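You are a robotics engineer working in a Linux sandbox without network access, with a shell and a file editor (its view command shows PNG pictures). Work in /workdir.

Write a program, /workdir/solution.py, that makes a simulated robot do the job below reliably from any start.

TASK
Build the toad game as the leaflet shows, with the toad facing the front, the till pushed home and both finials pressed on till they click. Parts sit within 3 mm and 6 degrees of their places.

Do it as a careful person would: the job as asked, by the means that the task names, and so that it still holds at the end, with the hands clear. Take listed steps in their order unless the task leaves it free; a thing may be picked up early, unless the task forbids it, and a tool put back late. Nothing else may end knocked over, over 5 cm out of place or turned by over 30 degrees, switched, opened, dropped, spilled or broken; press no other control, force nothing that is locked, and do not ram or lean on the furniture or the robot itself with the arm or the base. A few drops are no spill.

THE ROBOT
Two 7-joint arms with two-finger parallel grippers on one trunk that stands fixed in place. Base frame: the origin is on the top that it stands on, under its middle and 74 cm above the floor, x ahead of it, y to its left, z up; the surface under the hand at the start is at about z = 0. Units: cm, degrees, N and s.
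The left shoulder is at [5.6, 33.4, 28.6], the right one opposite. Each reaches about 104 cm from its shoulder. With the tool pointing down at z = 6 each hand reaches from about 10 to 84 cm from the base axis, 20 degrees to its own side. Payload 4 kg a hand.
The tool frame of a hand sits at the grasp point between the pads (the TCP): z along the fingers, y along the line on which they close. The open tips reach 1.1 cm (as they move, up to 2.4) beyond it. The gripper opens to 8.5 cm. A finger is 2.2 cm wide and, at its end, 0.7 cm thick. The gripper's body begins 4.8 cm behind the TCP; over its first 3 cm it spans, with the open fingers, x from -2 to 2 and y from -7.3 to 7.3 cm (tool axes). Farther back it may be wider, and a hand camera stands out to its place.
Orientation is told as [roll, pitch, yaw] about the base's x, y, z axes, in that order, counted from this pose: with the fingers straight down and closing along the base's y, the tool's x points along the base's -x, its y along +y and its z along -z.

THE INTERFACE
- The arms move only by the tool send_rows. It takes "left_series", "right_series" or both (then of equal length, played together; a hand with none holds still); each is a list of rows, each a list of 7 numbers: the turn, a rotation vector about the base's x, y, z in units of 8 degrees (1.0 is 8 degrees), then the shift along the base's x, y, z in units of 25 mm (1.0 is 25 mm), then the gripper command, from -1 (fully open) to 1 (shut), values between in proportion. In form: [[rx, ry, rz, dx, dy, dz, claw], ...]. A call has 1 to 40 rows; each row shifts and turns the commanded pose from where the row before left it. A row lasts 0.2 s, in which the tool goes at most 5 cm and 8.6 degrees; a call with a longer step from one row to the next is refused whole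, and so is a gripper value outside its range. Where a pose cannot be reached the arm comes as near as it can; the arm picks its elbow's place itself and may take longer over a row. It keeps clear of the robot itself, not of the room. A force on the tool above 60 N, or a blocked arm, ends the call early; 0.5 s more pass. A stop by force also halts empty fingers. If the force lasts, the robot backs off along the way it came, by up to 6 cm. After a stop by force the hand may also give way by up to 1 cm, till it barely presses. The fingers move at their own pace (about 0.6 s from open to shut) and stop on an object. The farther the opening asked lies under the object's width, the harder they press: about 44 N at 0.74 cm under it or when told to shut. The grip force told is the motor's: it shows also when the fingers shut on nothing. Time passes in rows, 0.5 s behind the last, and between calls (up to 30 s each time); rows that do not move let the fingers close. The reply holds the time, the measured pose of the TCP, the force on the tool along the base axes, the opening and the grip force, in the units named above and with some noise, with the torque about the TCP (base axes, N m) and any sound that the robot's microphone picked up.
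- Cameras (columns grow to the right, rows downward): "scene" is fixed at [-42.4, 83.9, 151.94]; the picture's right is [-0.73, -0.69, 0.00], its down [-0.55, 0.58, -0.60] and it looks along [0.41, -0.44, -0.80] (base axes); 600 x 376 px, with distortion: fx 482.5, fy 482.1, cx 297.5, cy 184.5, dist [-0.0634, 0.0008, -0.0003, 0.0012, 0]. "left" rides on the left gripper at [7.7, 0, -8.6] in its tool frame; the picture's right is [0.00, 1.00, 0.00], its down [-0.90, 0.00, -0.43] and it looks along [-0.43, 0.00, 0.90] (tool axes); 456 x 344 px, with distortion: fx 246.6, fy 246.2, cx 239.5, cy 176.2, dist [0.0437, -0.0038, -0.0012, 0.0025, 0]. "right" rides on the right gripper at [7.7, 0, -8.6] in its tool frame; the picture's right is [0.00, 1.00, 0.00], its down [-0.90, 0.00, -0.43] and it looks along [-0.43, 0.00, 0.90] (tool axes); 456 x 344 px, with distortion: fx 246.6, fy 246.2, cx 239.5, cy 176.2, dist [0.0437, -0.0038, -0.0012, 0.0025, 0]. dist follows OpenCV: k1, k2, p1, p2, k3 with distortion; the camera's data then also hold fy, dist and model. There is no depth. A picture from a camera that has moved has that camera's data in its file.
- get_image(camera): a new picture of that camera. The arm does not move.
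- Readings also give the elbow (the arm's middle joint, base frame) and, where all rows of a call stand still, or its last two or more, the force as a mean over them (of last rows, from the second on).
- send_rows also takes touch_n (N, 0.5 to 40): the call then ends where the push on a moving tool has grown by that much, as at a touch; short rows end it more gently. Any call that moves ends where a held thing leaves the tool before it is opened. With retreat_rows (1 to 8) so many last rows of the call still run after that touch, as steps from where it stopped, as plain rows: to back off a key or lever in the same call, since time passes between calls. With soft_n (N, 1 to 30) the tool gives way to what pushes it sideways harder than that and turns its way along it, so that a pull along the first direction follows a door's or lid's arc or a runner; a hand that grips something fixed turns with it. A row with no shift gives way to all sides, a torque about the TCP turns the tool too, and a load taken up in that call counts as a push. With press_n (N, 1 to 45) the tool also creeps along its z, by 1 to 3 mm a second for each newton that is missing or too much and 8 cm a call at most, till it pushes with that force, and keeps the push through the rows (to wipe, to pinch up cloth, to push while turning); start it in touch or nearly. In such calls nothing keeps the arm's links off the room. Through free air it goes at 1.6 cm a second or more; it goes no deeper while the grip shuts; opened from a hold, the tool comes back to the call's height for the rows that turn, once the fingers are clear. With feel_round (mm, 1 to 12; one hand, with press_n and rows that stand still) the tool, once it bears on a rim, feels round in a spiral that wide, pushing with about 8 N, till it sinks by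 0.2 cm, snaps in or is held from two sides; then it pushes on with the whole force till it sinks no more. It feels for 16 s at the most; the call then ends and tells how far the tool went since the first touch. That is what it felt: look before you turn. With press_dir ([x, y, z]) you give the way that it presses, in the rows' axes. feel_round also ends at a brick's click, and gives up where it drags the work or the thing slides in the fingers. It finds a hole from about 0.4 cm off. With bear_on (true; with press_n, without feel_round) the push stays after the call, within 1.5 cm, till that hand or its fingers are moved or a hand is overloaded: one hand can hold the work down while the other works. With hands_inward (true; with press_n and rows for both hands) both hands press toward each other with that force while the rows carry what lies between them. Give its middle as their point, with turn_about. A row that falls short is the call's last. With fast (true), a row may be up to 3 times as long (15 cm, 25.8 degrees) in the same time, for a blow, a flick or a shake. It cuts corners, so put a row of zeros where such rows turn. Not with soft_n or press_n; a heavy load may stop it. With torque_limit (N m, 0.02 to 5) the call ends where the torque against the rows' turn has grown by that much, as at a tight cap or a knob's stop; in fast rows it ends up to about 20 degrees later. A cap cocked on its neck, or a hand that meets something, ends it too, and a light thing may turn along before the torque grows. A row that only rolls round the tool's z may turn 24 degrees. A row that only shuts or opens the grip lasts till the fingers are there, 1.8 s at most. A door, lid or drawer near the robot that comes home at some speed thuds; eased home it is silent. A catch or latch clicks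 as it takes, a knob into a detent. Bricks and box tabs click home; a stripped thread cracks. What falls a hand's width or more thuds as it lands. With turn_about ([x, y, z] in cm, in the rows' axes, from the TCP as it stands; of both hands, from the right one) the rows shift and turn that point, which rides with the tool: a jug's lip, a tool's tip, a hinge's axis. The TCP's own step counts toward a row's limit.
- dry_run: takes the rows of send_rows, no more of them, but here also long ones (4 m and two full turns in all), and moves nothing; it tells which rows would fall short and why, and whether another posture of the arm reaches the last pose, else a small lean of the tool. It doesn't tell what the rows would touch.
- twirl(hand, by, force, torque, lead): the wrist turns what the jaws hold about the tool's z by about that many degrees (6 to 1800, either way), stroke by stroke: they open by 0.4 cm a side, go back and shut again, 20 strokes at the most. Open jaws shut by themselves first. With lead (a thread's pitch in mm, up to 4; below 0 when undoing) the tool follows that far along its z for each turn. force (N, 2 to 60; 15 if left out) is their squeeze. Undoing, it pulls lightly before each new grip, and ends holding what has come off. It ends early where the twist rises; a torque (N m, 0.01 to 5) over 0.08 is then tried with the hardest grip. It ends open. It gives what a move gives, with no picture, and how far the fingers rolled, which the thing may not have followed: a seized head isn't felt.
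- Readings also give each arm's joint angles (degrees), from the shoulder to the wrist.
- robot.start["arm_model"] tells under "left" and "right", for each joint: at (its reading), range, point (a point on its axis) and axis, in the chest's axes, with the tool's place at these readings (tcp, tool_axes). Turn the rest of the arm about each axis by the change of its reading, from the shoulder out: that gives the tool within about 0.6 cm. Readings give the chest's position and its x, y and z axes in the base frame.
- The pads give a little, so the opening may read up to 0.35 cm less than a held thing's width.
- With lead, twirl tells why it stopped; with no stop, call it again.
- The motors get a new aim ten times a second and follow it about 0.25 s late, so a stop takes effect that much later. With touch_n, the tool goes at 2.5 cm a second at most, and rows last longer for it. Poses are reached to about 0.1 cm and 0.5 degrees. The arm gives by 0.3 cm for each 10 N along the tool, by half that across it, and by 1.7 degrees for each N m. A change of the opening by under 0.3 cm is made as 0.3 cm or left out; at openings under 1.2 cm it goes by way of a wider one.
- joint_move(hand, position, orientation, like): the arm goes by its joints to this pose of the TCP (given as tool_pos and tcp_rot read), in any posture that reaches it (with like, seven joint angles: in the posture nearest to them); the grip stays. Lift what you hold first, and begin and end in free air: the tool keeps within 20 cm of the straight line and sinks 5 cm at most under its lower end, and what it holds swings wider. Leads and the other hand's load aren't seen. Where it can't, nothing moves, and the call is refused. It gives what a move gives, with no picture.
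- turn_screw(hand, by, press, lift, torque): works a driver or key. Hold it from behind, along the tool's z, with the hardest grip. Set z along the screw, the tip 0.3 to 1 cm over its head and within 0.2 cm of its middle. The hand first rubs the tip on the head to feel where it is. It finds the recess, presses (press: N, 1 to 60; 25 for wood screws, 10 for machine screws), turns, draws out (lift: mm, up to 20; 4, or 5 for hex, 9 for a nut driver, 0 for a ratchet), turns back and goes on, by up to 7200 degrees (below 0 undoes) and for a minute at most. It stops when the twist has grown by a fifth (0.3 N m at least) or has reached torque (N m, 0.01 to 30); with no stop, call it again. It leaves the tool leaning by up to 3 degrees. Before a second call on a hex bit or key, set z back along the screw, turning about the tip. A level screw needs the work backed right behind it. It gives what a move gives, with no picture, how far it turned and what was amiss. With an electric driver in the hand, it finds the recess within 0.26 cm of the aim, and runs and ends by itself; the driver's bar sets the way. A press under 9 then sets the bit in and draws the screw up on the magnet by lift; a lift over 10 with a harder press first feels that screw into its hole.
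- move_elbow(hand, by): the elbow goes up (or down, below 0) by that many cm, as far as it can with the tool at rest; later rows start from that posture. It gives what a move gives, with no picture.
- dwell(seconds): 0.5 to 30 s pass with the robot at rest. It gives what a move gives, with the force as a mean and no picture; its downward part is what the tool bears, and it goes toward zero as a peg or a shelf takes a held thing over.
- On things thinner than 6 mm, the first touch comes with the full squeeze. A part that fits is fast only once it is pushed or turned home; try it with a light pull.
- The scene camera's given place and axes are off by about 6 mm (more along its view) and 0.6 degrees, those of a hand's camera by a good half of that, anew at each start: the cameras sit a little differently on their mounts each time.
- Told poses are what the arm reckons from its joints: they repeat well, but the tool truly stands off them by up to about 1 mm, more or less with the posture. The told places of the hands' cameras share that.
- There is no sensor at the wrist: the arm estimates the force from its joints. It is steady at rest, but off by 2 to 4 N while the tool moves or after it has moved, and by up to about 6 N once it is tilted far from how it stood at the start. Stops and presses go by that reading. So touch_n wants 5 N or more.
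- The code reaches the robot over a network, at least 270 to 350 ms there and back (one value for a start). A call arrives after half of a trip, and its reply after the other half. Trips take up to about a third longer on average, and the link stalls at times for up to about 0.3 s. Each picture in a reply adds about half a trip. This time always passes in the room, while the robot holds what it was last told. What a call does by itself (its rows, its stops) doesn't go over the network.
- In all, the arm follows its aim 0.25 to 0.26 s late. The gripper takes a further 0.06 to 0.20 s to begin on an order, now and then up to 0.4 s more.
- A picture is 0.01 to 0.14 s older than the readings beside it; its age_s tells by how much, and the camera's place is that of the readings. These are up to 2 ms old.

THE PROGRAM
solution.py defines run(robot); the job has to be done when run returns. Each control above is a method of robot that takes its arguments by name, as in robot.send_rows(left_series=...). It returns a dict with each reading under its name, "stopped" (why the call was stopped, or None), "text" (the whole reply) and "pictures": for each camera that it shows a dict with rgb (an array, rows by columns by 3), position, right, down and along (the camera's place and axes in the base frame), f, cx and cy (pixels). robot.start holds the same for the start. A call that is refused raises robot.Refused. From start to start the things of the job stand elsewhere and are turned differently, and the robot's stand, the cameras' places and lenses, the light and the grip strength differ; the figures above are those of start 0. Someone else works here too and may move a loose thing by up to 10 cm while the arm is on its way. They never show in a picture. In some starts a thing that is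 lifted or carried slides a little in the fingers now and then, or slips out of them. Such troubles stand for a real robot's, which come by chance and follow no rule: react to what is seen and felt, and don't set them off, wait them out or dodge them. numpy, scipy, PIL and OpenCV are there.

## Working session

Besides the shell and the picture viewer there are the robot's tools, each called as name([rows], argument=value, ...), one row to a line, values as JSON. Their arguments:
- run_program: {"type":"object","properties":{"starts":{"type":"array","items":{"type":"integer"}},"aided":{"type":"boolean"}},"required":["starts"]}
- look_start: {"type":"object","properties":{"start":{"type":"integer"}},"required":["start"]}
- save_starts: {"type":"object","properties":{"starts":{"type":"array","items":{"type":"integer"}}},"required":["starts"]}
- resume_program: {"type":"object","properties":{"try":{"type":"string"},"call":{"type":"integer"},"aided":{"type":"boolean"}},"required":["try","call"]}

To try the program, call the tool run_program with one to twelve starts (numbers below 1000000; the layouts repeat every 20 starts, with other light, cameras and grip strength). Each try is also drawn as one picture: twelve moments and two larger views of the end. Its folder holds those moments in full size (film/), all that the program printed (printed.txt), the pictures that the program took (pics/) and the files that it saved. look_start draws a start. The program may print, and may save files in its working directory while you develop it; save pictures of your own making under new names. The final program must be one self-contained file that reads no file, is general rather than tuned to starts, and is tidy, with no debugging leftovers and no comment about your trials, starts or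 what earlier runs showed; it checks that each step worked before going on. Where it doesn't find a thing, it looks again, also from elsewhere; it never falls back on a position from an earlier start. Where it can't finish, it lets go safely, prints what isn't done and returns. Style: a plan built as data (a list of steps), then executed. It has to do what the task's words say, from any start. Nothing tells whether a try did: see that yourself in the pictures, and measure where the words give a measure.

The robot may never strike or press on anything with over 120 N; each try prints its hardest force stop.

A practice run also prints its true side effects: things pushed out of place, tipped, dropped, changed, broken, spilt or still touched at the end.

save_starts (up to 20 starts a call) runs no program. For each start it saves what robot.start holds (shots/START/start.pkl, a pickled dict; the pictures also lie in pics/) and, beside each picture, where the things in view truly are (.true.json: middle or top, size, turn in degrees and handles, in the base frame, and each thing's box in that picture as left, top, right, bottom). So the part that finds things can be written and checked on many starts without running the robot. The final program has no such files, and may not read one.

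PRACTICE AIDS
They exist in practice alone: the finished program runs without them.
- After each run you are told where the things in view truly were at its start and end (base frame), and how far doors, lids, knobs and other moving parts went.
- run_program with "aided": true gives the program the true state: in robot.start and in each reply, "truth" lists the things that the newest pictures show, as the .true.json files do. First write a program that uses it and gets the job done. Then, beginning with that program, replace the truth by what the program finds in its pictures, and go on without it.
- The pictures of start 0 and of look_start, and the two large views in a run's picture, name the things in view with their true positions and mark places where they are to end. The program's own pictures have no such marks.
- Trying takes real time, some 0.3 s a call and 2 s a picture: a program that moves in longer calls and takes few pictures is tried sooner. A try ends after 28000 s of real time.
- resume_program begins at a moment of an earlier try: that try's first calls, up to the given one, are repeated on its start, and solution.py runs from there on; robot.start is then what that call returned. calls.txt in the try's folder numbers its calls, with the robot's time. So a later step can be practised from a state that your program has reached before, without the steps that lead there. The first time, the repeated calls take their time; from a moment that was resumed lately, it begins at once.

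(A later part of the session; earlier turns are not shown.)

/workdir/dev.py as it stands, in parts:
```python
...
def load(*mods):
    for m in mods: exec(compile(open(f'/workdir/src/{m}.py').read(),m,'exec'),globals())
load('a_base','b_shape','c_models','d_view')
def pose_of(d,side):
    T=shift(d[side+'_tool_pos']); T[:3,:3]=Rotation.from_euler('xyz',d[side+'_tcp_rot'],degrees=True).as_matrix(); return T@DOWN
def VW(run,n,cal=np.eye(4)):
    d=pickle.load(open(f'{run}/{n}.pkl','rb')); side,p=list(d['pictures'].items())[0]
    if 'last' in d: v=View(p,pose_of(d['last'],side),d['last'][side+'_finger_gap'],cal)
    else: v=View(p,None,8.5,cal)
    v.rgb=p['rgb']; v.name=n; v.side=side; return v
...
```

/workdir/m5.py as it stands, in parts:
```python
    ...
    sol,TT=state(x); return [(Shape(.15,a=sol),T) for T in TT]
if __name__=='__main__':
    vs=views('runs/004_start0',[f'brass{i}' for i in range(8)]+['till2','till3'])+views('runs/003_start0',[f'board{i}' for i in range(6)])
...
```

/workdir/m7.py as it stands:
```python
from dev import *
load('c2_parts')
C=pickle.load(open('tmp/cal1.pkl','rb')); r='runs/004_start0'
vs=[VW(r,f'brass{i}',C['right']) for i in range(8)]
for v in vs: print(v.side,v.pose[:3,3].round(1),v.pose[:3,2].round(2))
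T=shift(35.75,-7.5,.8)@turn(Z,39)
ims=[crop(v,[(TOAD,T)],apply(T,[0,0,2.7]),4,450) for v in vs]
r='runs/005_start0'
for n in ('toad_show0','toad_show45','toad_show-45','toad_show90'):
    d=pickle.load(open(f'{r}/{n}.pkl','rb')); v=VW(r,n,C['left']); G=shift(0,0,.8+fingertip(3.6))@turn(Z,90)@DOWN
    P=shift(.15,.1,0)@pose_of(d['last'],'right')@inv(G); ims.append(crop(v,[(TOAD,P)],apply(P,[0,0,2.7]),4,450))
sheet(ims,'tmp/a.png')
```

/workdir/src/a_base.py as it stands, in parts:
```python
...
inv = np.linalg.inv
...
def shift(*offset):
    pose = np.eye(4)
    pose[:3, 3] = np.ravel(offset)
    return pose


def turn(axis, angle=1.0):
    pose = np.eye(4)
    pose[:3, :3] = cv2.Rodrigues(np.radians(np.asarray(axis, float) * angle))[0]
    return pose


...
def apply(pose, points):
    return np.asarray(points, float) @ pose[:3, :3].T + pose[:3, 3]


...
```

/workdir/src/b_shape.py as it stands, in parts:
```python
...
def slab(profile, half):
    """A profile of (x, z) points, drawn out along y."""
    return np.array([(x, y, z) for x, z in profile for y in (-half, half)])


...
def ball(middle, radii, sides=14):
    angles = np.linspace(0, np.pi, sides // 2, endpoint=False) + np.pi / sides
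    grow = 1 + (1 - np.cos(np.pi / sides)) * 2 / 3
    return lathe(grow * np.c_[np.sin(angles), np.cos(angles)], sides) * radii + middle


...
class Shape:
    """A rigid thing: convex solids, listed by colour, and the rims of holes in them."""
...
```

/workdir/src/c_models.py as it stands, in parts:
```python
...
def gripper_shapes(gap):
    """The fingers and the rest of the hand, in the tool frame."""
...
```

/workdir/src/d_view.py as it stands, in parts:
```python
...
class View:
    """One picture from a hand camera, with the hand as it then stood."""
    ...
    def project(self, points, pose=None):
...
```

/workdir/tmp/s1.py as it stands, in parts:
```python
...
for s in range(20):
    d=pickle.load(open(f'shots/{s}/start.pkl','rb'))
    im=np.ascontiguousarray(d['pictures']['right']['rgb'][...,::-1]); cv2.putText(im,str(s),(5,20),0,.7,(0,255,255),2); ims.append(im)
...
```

View /workdir/tmp/a.png

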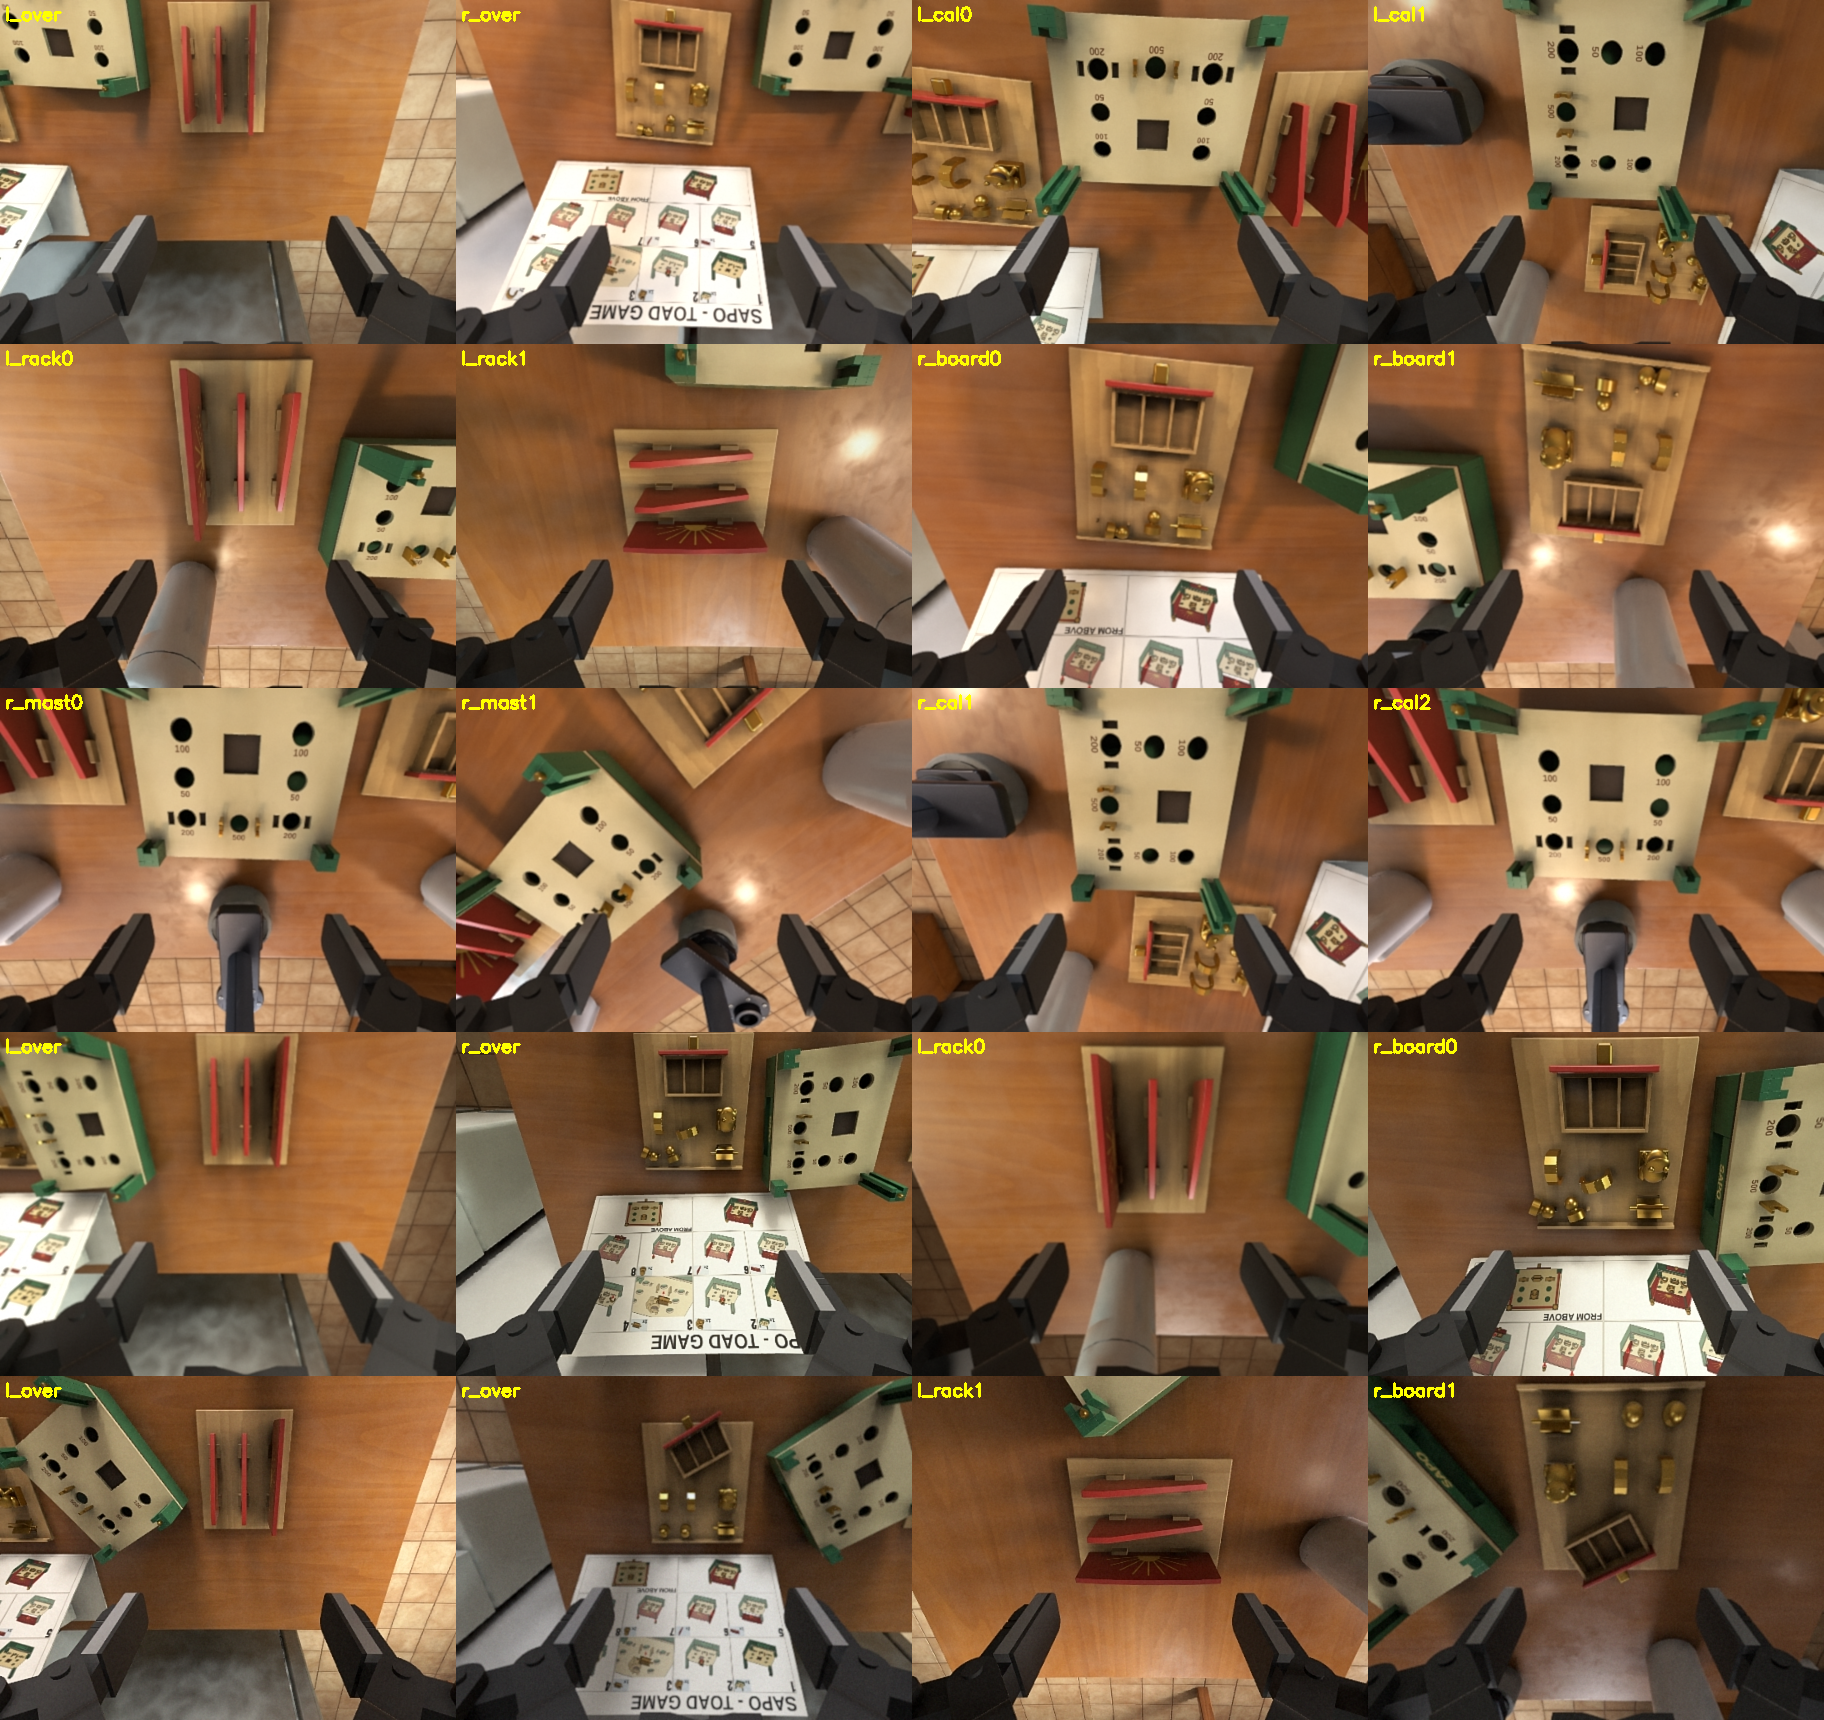

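```bash
cd /workdir; rm tmp/a.png; sed -i "s/load('a_base','b_shape','c_models','d_view')/load('a_base','b_shape','c_models','c2_parts','d_view')/" dev.py; sed -i "/^load(/d" m7.py; python m7.py >/dev/null
```

```text
(no output)
```

View /workdir/tmp/a.png

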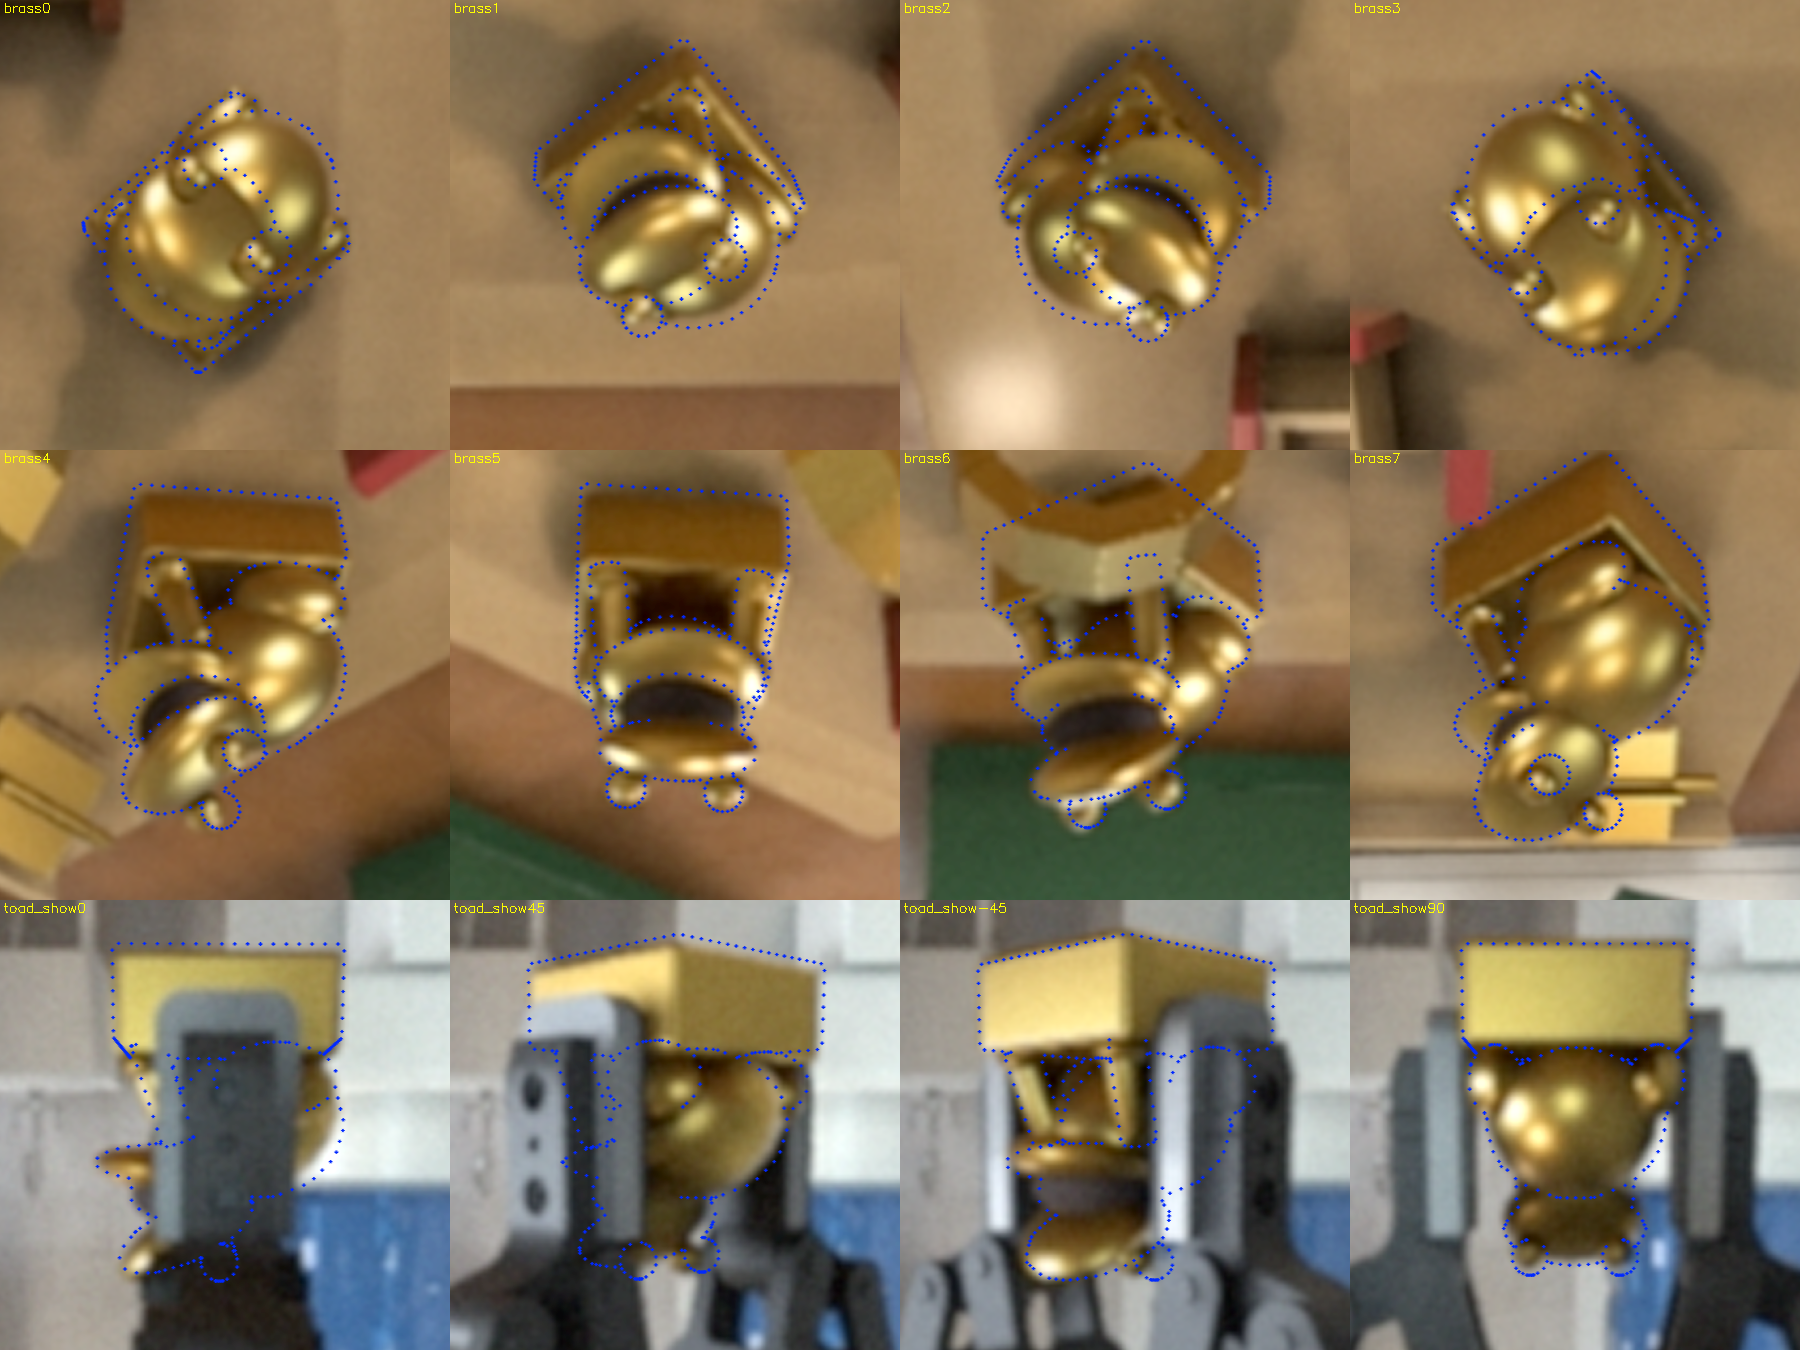

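```bash
cd /workdir; cat >> dev.py <<'E'
LEAFLET=Shape(1.5,white=[apply(turn(Z,90),slab([(-9.65,0),(9.65,26.5),(9.65,0)],21))])
SH={'toad game cabinet':CABINET,'back wall':BACK_WALL,'side wall':SIDE_WALL,'brass toad':TOAD,'brass mill':MILL,'brass bridge':BRIDGE,'score till':TILL,'brass finial':FINIAL,'toad game leaflet':LEAFLET,'brass parts board':BOARD}
def truth_bodies(things):
    out=[]
    for t in things:
        n=t['name']; sh=SH.get(n,RACK); R=turn(Z,t['yaw']+(90 if 'rack' in n else 0))
        if 'finial' in n and t['tilt']>30: R=None
        if R is None: out.append((n,None,shift(t['centre']))); continue
        out.append((n,sh,shift(t['centre'])@R@shift(-sh.middle)))
    return out
def layout(s):
    th=[]
    for f in sorted(glob.glob(f'/workdir/shots/{s%20}/pics/*.true.json')):
        for t in json.load(open(f))['things']:
            if not any(u['name']==t['name'] and u['centre']==t['centre'] for u in th): th.append(t)
    return th
E
cat > m8.py <<'E'
from dev import *
def labels(v,bodies):
    lab=np.zeros(v.light.shape[:2],np.uint8); items=[]
    for n,sh,T in bodies:
        if sh is None:
            items.append((4,apply(T,ball((0,0,0),2.2)),'skip')); continue
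        for h,c in zip(sh.solids,sh.colours):
            P=apply(T,h.points[h.vertices]); items.append((P[:,2].max() if 'leaf' not in n else 0.1,P,c if 'till' not in n or c!='wood' else 'skip'))
    for g in gripper_shapes(8.5):
        for h in g.solids:
            P=apply(v.tool,h.points[h.vertices])
            if apply(inv(v.pose),P)[:,2].min()>1: items.append((100,P,'black'))
    lab[:]=0
    tb=v.project(np.array([(x,y,0) for x in np.linspace(14,66,9) for y in np.linspace(-52,50,9)],float))
    ys,xs=np.mgrid[:344,:456]; d=np.stack([(xs-v.centre[0])/246,(ys-v.centre[1])/246,np.ones_like(xs)],-1)@v.pose[:3,:3].T
    P=v.pose[:3,3]+d*(-v.pose[2,3]/d[...,2:]); lab[(P[...,0]>14)&(P[...,0]<64)&(abs(P[...,1])<50)&(d[...,2]<0)]=N.index('table')
    for z,P,c in sorted(items,key=lambda i:i[0]):
        if apply(inv(v.pose),P)[:,2].min()<1: continue
        cv2.fillConvexPoly(lab,cv2.convexHull(np.int32(v.project(P))),N.index(c))
    return lab
N=['skip','table','wood','brass','cream','green','red','white','black','dark']
def allviews():
    for s in range(20):
        d=pickle.load(open(f'shots/{s}/start.pkl','rb'))
        for side in ('left','right'):
            v=View(d['pictures'][side],pose_of(d,side),8.5,np.eye(4)); v.name=f'{s}{side[0]}'; v.rgb=d['pictures'][side]['rgb']; v.s=s; yield v
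    for s in (6,9,12,13):
        for f in sorted(glob.glob(f'runs/006_start{s}/[lr]_*.pkl')):
            v=VW(f'runs/006_start{s}',f.split('/')[-1][:-4]); v.name=f'{s}{v.name}'; v.s=s; yield v
if __name__=='__main__':
    out=[]
    for v in allviews():
        lab=labels(v,truth_bodies(layout(v.s))); L=np.log(cv2.GaussianBlur(v.light,(0,0),.7)+.002); f=np.stack([L[...,0]-L[...,1],L[...,2]-L[...,1],L[...,1]],-1); rec={}
        for i,c in enumerate(N[1:-1],1):
            m=cv2.erode(np.uint8(lab==i),np.ones((5,5) if c in('brass','red') else (9,9),np.uint8))>0
            if m.sum()>150: rec[c]=f[m][::max(1,m.sum()//1500)]
        out.append((v.name,rec))
    pickle.dump(out,open('tmp/col.pkl','wb'))
    for n,rec in out[:40:2]+out[1:40:4]+out[40:51]+out[62:75]:
        print(f'{n:12s}',' '.join(f"{c[:2]} {np.median(rec[c][:,0]):5.2f},{np.median(rec[c][:,1]):5.2f},{np.median(rec[c][:,2]):4.1f}" if c in rec else ' '*19 for c in ('table','wood','brass','cream','green','red','white')))
E
python m8.py
```

```text
0l           ta  0.84,-0.99,-2.9 wo  0.53,-0.90,-2.2 br  0.66,-1.80,-2.8 cr  0.17,-0.56,-1.2 gr -1.24,-0.78,-2.6 re  1.90,-0.68,-4.5 wh  0.02,-0.08,-0.7
1l           ta  0.97,-1.11,-2.9 wo  0.60,-1.01,-2.3 br  0.77,-1.94,-2.9 cr  0.27,-0.70,-1.2 gr -0.86,-0.87,-2.6 re  1.78,-0.80,-4.7 wh  0.10,-0.19,-0.3
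2l           ta  0.93,-1.04,-2.5 wo  0.56,-0.89,-2.3 br  0.84,-2.04,-3.0 cr  0.20,-0.57,-0.8 gr -1.08,-0.82,-2.3 re  1.99,-0.79,-4.5 wh  0.08,-0.15,-0.4
3l           ta  0.82,-1.10,-2.3 wo  0.47,-0.96,-1.8 br  0.69,-1.96,-2.7 cr  0.11,-0.59,-0.7 gr -1.16,-0.86,-1.9 re  1.93,-0.70,-4.5 wh -0.03,-0.10,-0.2
4l           ta  0.82,-0.92,-2.4 wo  0.47,-0.86,-1.8 br  0.63,-1.82,-2.5 cr  0.15,-0.57,-0.9 gr -0.99,-0.85,-2.7 re  1.73,-0.67,-3.8 wh  0.02,-0.13,-0.5
5l           ta  0.87,-1.02,-2.3 wo  0.52,-0.92,-1.8 br  0.67,-1.87,-2.3 cr  0.17,-0.59,-0.8 gr -0.96,-0.86,-2.2 re  2.02,-0.67,-4.5 wh  0.00,-0.08,-0.1
6l           ta  0.84,-0.96,-2.5 wo  0.45,-0.75,-2.2 br  0.75,-1.75,-3.4 cr  0.11,-0.47,-1.1 gr -1.19,-0.73,-2.6 re  1.95,-0.55,-4.3 wh -0.07, 0.02,-0.2
7l           ta  1.00,-1.16,-2.3 wo  0.60,-1.01,-1.6 br  0.77,-1.91,-2.4 cr  0.29,-0.69,-0.6 gr -0.74,-0.97,-2.0 re  1.91,-0.84,-4.1 wh  0.12,-0.20,-0.5
8l           ta  0.81,-0.93,-2.1 wo  0.45,-0.84,-1.7 br  0.70,-1.99,-2.5                     gr  0.11,-0.78,-2.7 re  2.05,-0.75,-4.2 wh -0.00,-0.02,-0.2
9l           ta  0.97,-1.36,-2.5 wo  0.57,-1.03,-2.4 br  0.69,-1.94,-2.7 cr  0.21,-0.71,-1.2 gr -0.91,-0.91,-2.2 re  2.17,-0.72,-4.8 wh  0.06,-0.18,-0.2
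10l          ta  0.80,-0.92,-3.0 wo  0.40,-0.73,-2.6 br  0.60,-1.75,-3.3 cr  0.08,-0.50,-1.5 gr -1.09,-0.71,-2.8 re  1.86,-0.62,-4.9 wh -0.05,-0.01,-0.7
11l          ta  0.91,-1.00,-3.0 wo  0.67,-1.17,-2.6 br  0.80,-1.94,-3.1 cr  0.27,-0.76,-1.4 gr -0.89,-0.92,-2.8 re  1.97,-0.80,-4.8 wh  0.18,-0.34,-1.3
12l          ta  0.99,-1.20,-2.5 wo  0.58,-1.03,-2.0                                                                                 wh  0.03,-0.13,-0.2
13l          ta  0.99,-1.16,-3.2 wo  0.61,-0.98,-2.3 br  0.85,-1.57,-3.8 cr  0.26,-0.67,-1.7                     re  1.44,-0.86,-4.2 wh  0.09,-0.14,-0.4
14l          ta  0.84,-0.86,-2.5                     br  0.66,-1.83,-2.4 cr  0.17,-0.53,-1.1                     re  2.03,-0.70,-4.4 wh  0.03,-0.08,-0.3
15l          ta  0.98,-0.91,-2.5 wo  0.60,-0.94,-1.9 br  0.83,-1.96,-2.4 cr  0.29,-0.63,-0.8                     re  1.86,-0.76,-4.7 wh  0.12,-0.13,-0.3
16l          ta  0.96,-1.04,-2.1 wo  0.58,-1.01,-1.5 br  0.82,-1.94,-2.5 cr  0.25,-0.64,-0.6 gr -0.47,-0.91,-2.5 re  1.88,-0.89,-4.3 wh  0.10,-0.24,-0.3
17l          ta  0.93,-1.12,-2.6 wo  0.53,-0.90,-2.7 br  0.65,-1.80,-3.0 cr  0.17,-0.59,-1.2 gr -0.95,-0.83,-2.9 re  2.08,-0.75,-4.6 wh  0.06,-0.14,-0.6
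18l          ta  1.03,-1.21,-2.5 wo  0.63,-0.97,-2.2                     cr  0.28,-0.69,-0.9 gr -0.66,-0.98,-2.3 re  1.62,-0.99,-3.9 wh  0.19,-0.32,-1.7
19l          ta  1.01,-1.06,-2.6 wo  0.60,-0.93,-1.9 br  0.81,-1.85,-2.9 cr  0.26,-0.57,-0.9                     re  1.97,-0.75,-4.5 wh  0.12,-0.11,-0.7
0r           ta  0.93,-0.98,-2.7 wo  0.56,-0.96,-2.0 br  0.57,-1.59,-2.1 cr  0.20,-0.63,-1.1 gr -0.93,-1.04,-3.4 re  0.94,-0.76,-2.5 wh  0.06,-0.13,-0.6
2r           ta  0.98,-1.03,-2.9 wo  0.59,-0.95,-2.3 br  0.72,-1.97,-2.6 cr  0.22,-0.63,-1.2 gr -0.80,-1.12,-3.9                     wh  0.12,-0.19,-0.6
4r           ta  0.95,-0.99,-2.9 wo  0.57,-0.92,-2.0 br  0.68,-1.83,-2.5 cr  0.22,-0.62,-1.1 gr -0.82,-1.04,-3.6 re  1.68,-0.40,-3.2 wh  0.13,-0.24,-1.2
6r           ta  0.96,-1.02,-3.2 wo  0.54,-0.86,-2.5 br  0.64,-1.72,-2.7                                                             wh  0.06,-0.10,-1.0
8r           ta  0.94,-1.05,-2.7 wo  0.54,-0.90,-1.8 br  0.67,-1.83,-2.2 cr  0.18,-0.58,-1.0 gr -0.72,-1.03,-3.6 re  1.93,-0.36,-3.3 wh  0.08,-0.15,-0.6
10r          ta  0.85,-0.99,-2.8 wo  0.45,-0.86,-2.5 br  0.55,-1.73,-2.5                     gr -1.00,-1.02,-3.4                     wh -0.00,-0.12,-0.6
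12r          ta  1.17,-1.28,-2.4 wo  0.69,-1.12,-1.9 br  0.79,-1.93,-2.4                                                             wh  0.13,-0.21,-0.3
14r          ta  0.90,-0.89,-2.5                     br  0.73,-1.90,-2.5                                                             wh  0.08,-0.15,-0.4
16r          ta  0.99,-1.09,-2.7 wo  0.55,-1.06,-1.7 br  0.69,-1.81,-2.6 cr  0.19,-0.61,-1.0 gr -0.64,-1.20,-3.5                     wh  0.15,-0.31,-0.9
18r          ta  1.01,-1.08,-2.6 wo  0.69,-1.15,-2.2 br  0.80,-2.03,-2.6 cr  0.30,-0.73,-1.2 gr -0.35,-1.22,-3.9                     wh  0.25,-0.42,-1.1
6l_cal0      ta  0.85,-0.97,-2.7 wo  0.45,-0.78,-2.0 br  0.63,-1.71,-3.0 cr  0.12,-0.48,-1.0 gr -1.23,-0.70,-2.3 re  2.03,-0.60,-4.4 wh -0.06, 0.00,-0.3
6l_cal1      ta  0.83,-0.93,-2.8 wo  0.45,-0.83,-1.7 br  0.65,-1.72,-3.0 cr  0.12,-0.48,-1.0 gr -1.07,-0.70,-2.8                     wh -0.07,-0.00,-0.2
6l_cal2      ta  0.90,-1.07,-2.5 wo  0.45,-0.80,-1.8 br  0.65,-1.74,-3.0 cr  0.12,-0.48,-0.9 gr -0.86,-0.75,-3.0 re  2.02,-0.59,-4.5                    
6l_over      ta  0.87,-1.00,-2.4 wo  0.43,-0.69,-2.1 br  0.65,-1.68,-3.0 cr  0.12,-0.46,-1.0 gr -1.02,-0.73,-2.8 re  1.79,-0.38,-3.3 wh -0.02,-0.00,-0.1
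6l_rack0     ta  0.88,-1.00,-2.4 wo  0.39,-0.65,-2.4                     cr  0.12,-0.48,-0.9 gr -0.70,-0.84,-3.5 re  1.50,-0.61,-3.6                    
6l_rack1     ta  0.84,-0.98,-2.3 wo  0.43,-0.70,-2.0                     cr  0.12,-0.48,-1.0 gr -0.86,-0.63,-1.8 re  1.88,-0.61,-4.0                    
6r_board0    ta  0.94,-0.99,-3.2 wo  0.54,-0.85,-2.2 br  0.63,-1.64,-2.8 cr  0.21,-0.63,-1.8 gr -0.88,-0.97,-4.1 re  1.55,-0.48,-4.3 wh  0.03,-0.06,-0.8
6r_board1    ta  0.94,-0.99,-2.7 wo  0.54,-0.87,-2.0 br  0.64,-1.77,-2.2 cr  0.23,-0.61,-1.4 gr -0.87,-1.00,-3.7 re  1.41,-0.58,-4.2                    
6r_cal0      ta  0.92,-1.01,-2.7 wo  0.53,-0.83,-2.0 br  0.65,-1.58,-2.9 cr  0.19,-0.54,-1.0 gr -1.03,-0.76,-2.3 re  2.12,-0.57,-4.6 wh  0.02,-0.06,-0.4
6r_cal1      ta  0.91,-0.98,-2.9 wo  0.53,-0.87,-1.8 br  0.66,-1.56,-2.9 cr  0.19,-0.55,-1.1 gr -0.96,-0.76,-2.9                     wh  0.01,-0.06,-0.3
6r_cal2      ta  0.97,-1.12,-2.7 wo  0.53,-0.85,-2.1 br  0.74,-1.61,-3.1 cr  0.20,-0.55,-1.1 gr -0.71,-0.76,-3.0 re  2.06,-0.59,-4.8                    
9r_cal2      ta  0.93,-1.28,-2.6 wo  0.52,-1.05,-2.2 br  0.67,-1.97,-2.7 cr  0.17,-0.72,-1.2 gr -0.66,-0.98,-3.3 re  2.27,-0.70,-4.9                    
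9r_over      ta  0.95,-1.28,-2.9 wo  0.55,-1.06,-2.2 br  0.59,-1.71,-2.3 cr  0.17,-0.71,-1.2 gr -0.81,-0.95,-3.4 re  1.92,-0.51,-3.6 wh  0.05,-0.22,-0.6
12l_cal0     ta  1.03,-1.31,-2.4 wo  0.64,-1.15,-1.5 br  0.75,-1.94,-2.2 cr  0.27,-0.69,-0.9 gr -1.07,-0.89,-2.4 re  2.12,-0.88,-4.6 wh  0.07,-0.16,-0.4
12l_cal1     ta  1.05,-1.27,-2.9 wo  0.61,-1.16,-1.6 br  0.73,-1.86,-2.4 cr  0.26,-0.69,-1.0 gr -0.90,-0.89,-2.6                     wh  0.06,-0.15,-0.7
12l_cal2     ta  0.82,-1.02,-2.2 wo  0.60,-1.13,-1.3 br  0.71,-1.93,-2.3 cr  0.25,-0.68,-0.6 gr -0.70,-0.89,-2.6 re  2.01,-0.90,-4.3                    
12l_over     ta  0.95,-1.19,-2.1 wo  0.57,-1.08,-1.6                     cr  0.26,-0.68,-0.6 gr -0.68,-0.97,-2.4 re  1.76,-0.59,-3.1 wh -0.00,-0.09,-0.6
12l_rack0    ta  0.87,-1.06,-2.1                     br  0.77,-2.22,-2.3 cr  0.27,-0.70,-0.8 gr -0.78,-0.98,-2.5 re  1.65,-0.60,-3.2                    
12l_rack1    ta  0.94,-1.21,-2.4                                         cr  0.24,-0.66,-0.8 gr -0.50,-0.86,-2.2 re  1.81,-0.87,-4.0                    
12r_board0   ta  1.09,-1.20,-2.5 wo  0.68,-1.10,-1.6 br  0.75,-1.85,-2.2 cr  0.30,-0.66,-1.0 gr -0.68,-1.18,-3.4 re  0.78,-1.04,-1.9 wh  0.17,-0.21,-0.5
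12r_board1   ta  1.06,-1.12,-2.3 wo  0.68,-1.10,-1.6 br  0.78,-1.96,-2.3 cr  0.29,-0.59,-0.6 gr -0.57,-1.16,-3.1 re  0.99,-1.03,-4.2                    
12r_cal0     ta  1.07,-1.25,-2.3 wo  0.67,-1.08,-1.3 br  0.80,-1.87,-2.1 cr  0.31,-0.67,-0.8 gr -1.02,-0.85,-2.2 re  2.13,-0.86,-4.5 wh  0.12,-0.12,-0.3
12r_cal1     ta  1.10,-1.22,-2.7 wo  0.65,-1.08,-1.4 br  0.77,-1.81,-2.2 cr  0.30,-0.67,-0.8 gr -0.88,-0.85,-2.6                     wh  0.12,-0.11,-0.5
12r_cal2     ta  0.86,-0.97,-2.1 wo  0.65,-1.08,-1.5 br  0.82,-1.87,-2.9 cr  0.31,-0.67,-0.7 gr -0.33,-0.95,-2.8 re  2.06,-0.87,-4.4                    
```

```bash
cd /workdir; rm -f tmp/a.png; cat > m9.py <<'E'
from dev import *
out=pickle.load(open('tmp/col.pkl','rb')); A={}
for n,rec in out:
    if 'cream' not in rec or len(rec['cream'])<500: continue
    ref=np.median(rec['cream'],0)
    for c,f in rec.items(): A.setdefault(c,[]).append(f-ref)
col=dict(table=(40,80,200),wood=(120,170,220),brass=(0,220,255),cream=(200,255,200),green=(0,200,0),red=(60,0,255),white=(255,255,255),black=(255,100,100))
ims=[]
for ax,(lo,hi) in ((0,(-1.6,2.4)),(2,(-4.5,1.5))):
    im=np.zeros((800,900,3))
    for c,f in A.items():
        f=np.vstack(f); H=np.histogram2d(f[:,1],f[:,ax],bins=(200,225),range=((-2.4,1.2),(lo,hi)))[0]; H=cv2.resize(H/len(f),(900,800))
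        im+=np.clip(H*1500,0,1)[...,None]**.6*np.array(col[c])
        if ax==0: print(c,len(f),np.percentile(f,[5,25,50,75,95],axis=0).T.round(2).tolist())
    im=np.uint8(np.clip(im,0,255))
    for t in np.arange(-4,3,.5):
        x=int((t-lo)/(hi-lo)*900); y=int((t+2.4)/3.6*800); cv2.line(im,(x,0),(x,800),(70,70,70)); cv2.line(im,(0,y),(900,y),(70,70,70)); cv2.putText(im,str(t),(x,12),0,.4,(255,255,255)); cv2.putText(im,str(t),(0,y),0,.4,(255,255,255))
    ims.append(im)
cv2.imwrite('tmp/a.png',np.hstack(ims))
E
python m9.py
```

```text
table 117113 [[0.48, 0.67, 0.74, 0.79, 0.86], [-0.78, -0.62, -0.49, -0.34, -0.09], [-2.36, -1.83, -1.59, -1.34, -0.84]]
wood 128045 [[0.26, 0.32, 0.35, 0.38, 0.43], [-0.49, -0.4, -0.33, -0.27, -0.15], [-2.17, -1.36, -0.94, -0.65, -0.36]]
brass 94356 [[0.18, 0.4, 0.49, 0.61, 0.82], [-1.67, -1.37, -1.19, -0.89, -0.37], [-2.79, -2.1, -1.55, -1.04, -0.25]]
cream 124607 [[-0.06, -0.01, 0.0, 0.01, 0.09], [-0.08, -0.02, 0.0, 0.02, 0.17], [-3.38, -0.22, 0.0, 0.09, 0.23]]
green 106668 [[-1.52, -1.28, -1.02, -0.78, -0.32], [-0.56, -0.42, -0.28, -0.19, -0.06], [-3.56, -2.58, -2.02, -1.24, -0.64]]
red 90361 [[0.55, 1.3, 1.73, 1.99, 2.28], [-0.55, -0.25, -0.09, 0.13, 0.35], [-4.23, -3.7, -3.17, -2.39, -1.46]]
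white 88854 [[-0.29, -0.18, -0.14, -0.07, 0.31], [-0.03, 0.34, 0.46, 0.52, 0.59], [-1.57, -0.13, 0.5, 0.89, 1.31]]
black 118083 [[-0.23, -0.16, -0.09, 0.01, 0.44], [-0.07, 0.37, 0.49, 0.56, 0.63], [-4.08, -3.23, -2.44, -1.67, 0.23]]
```

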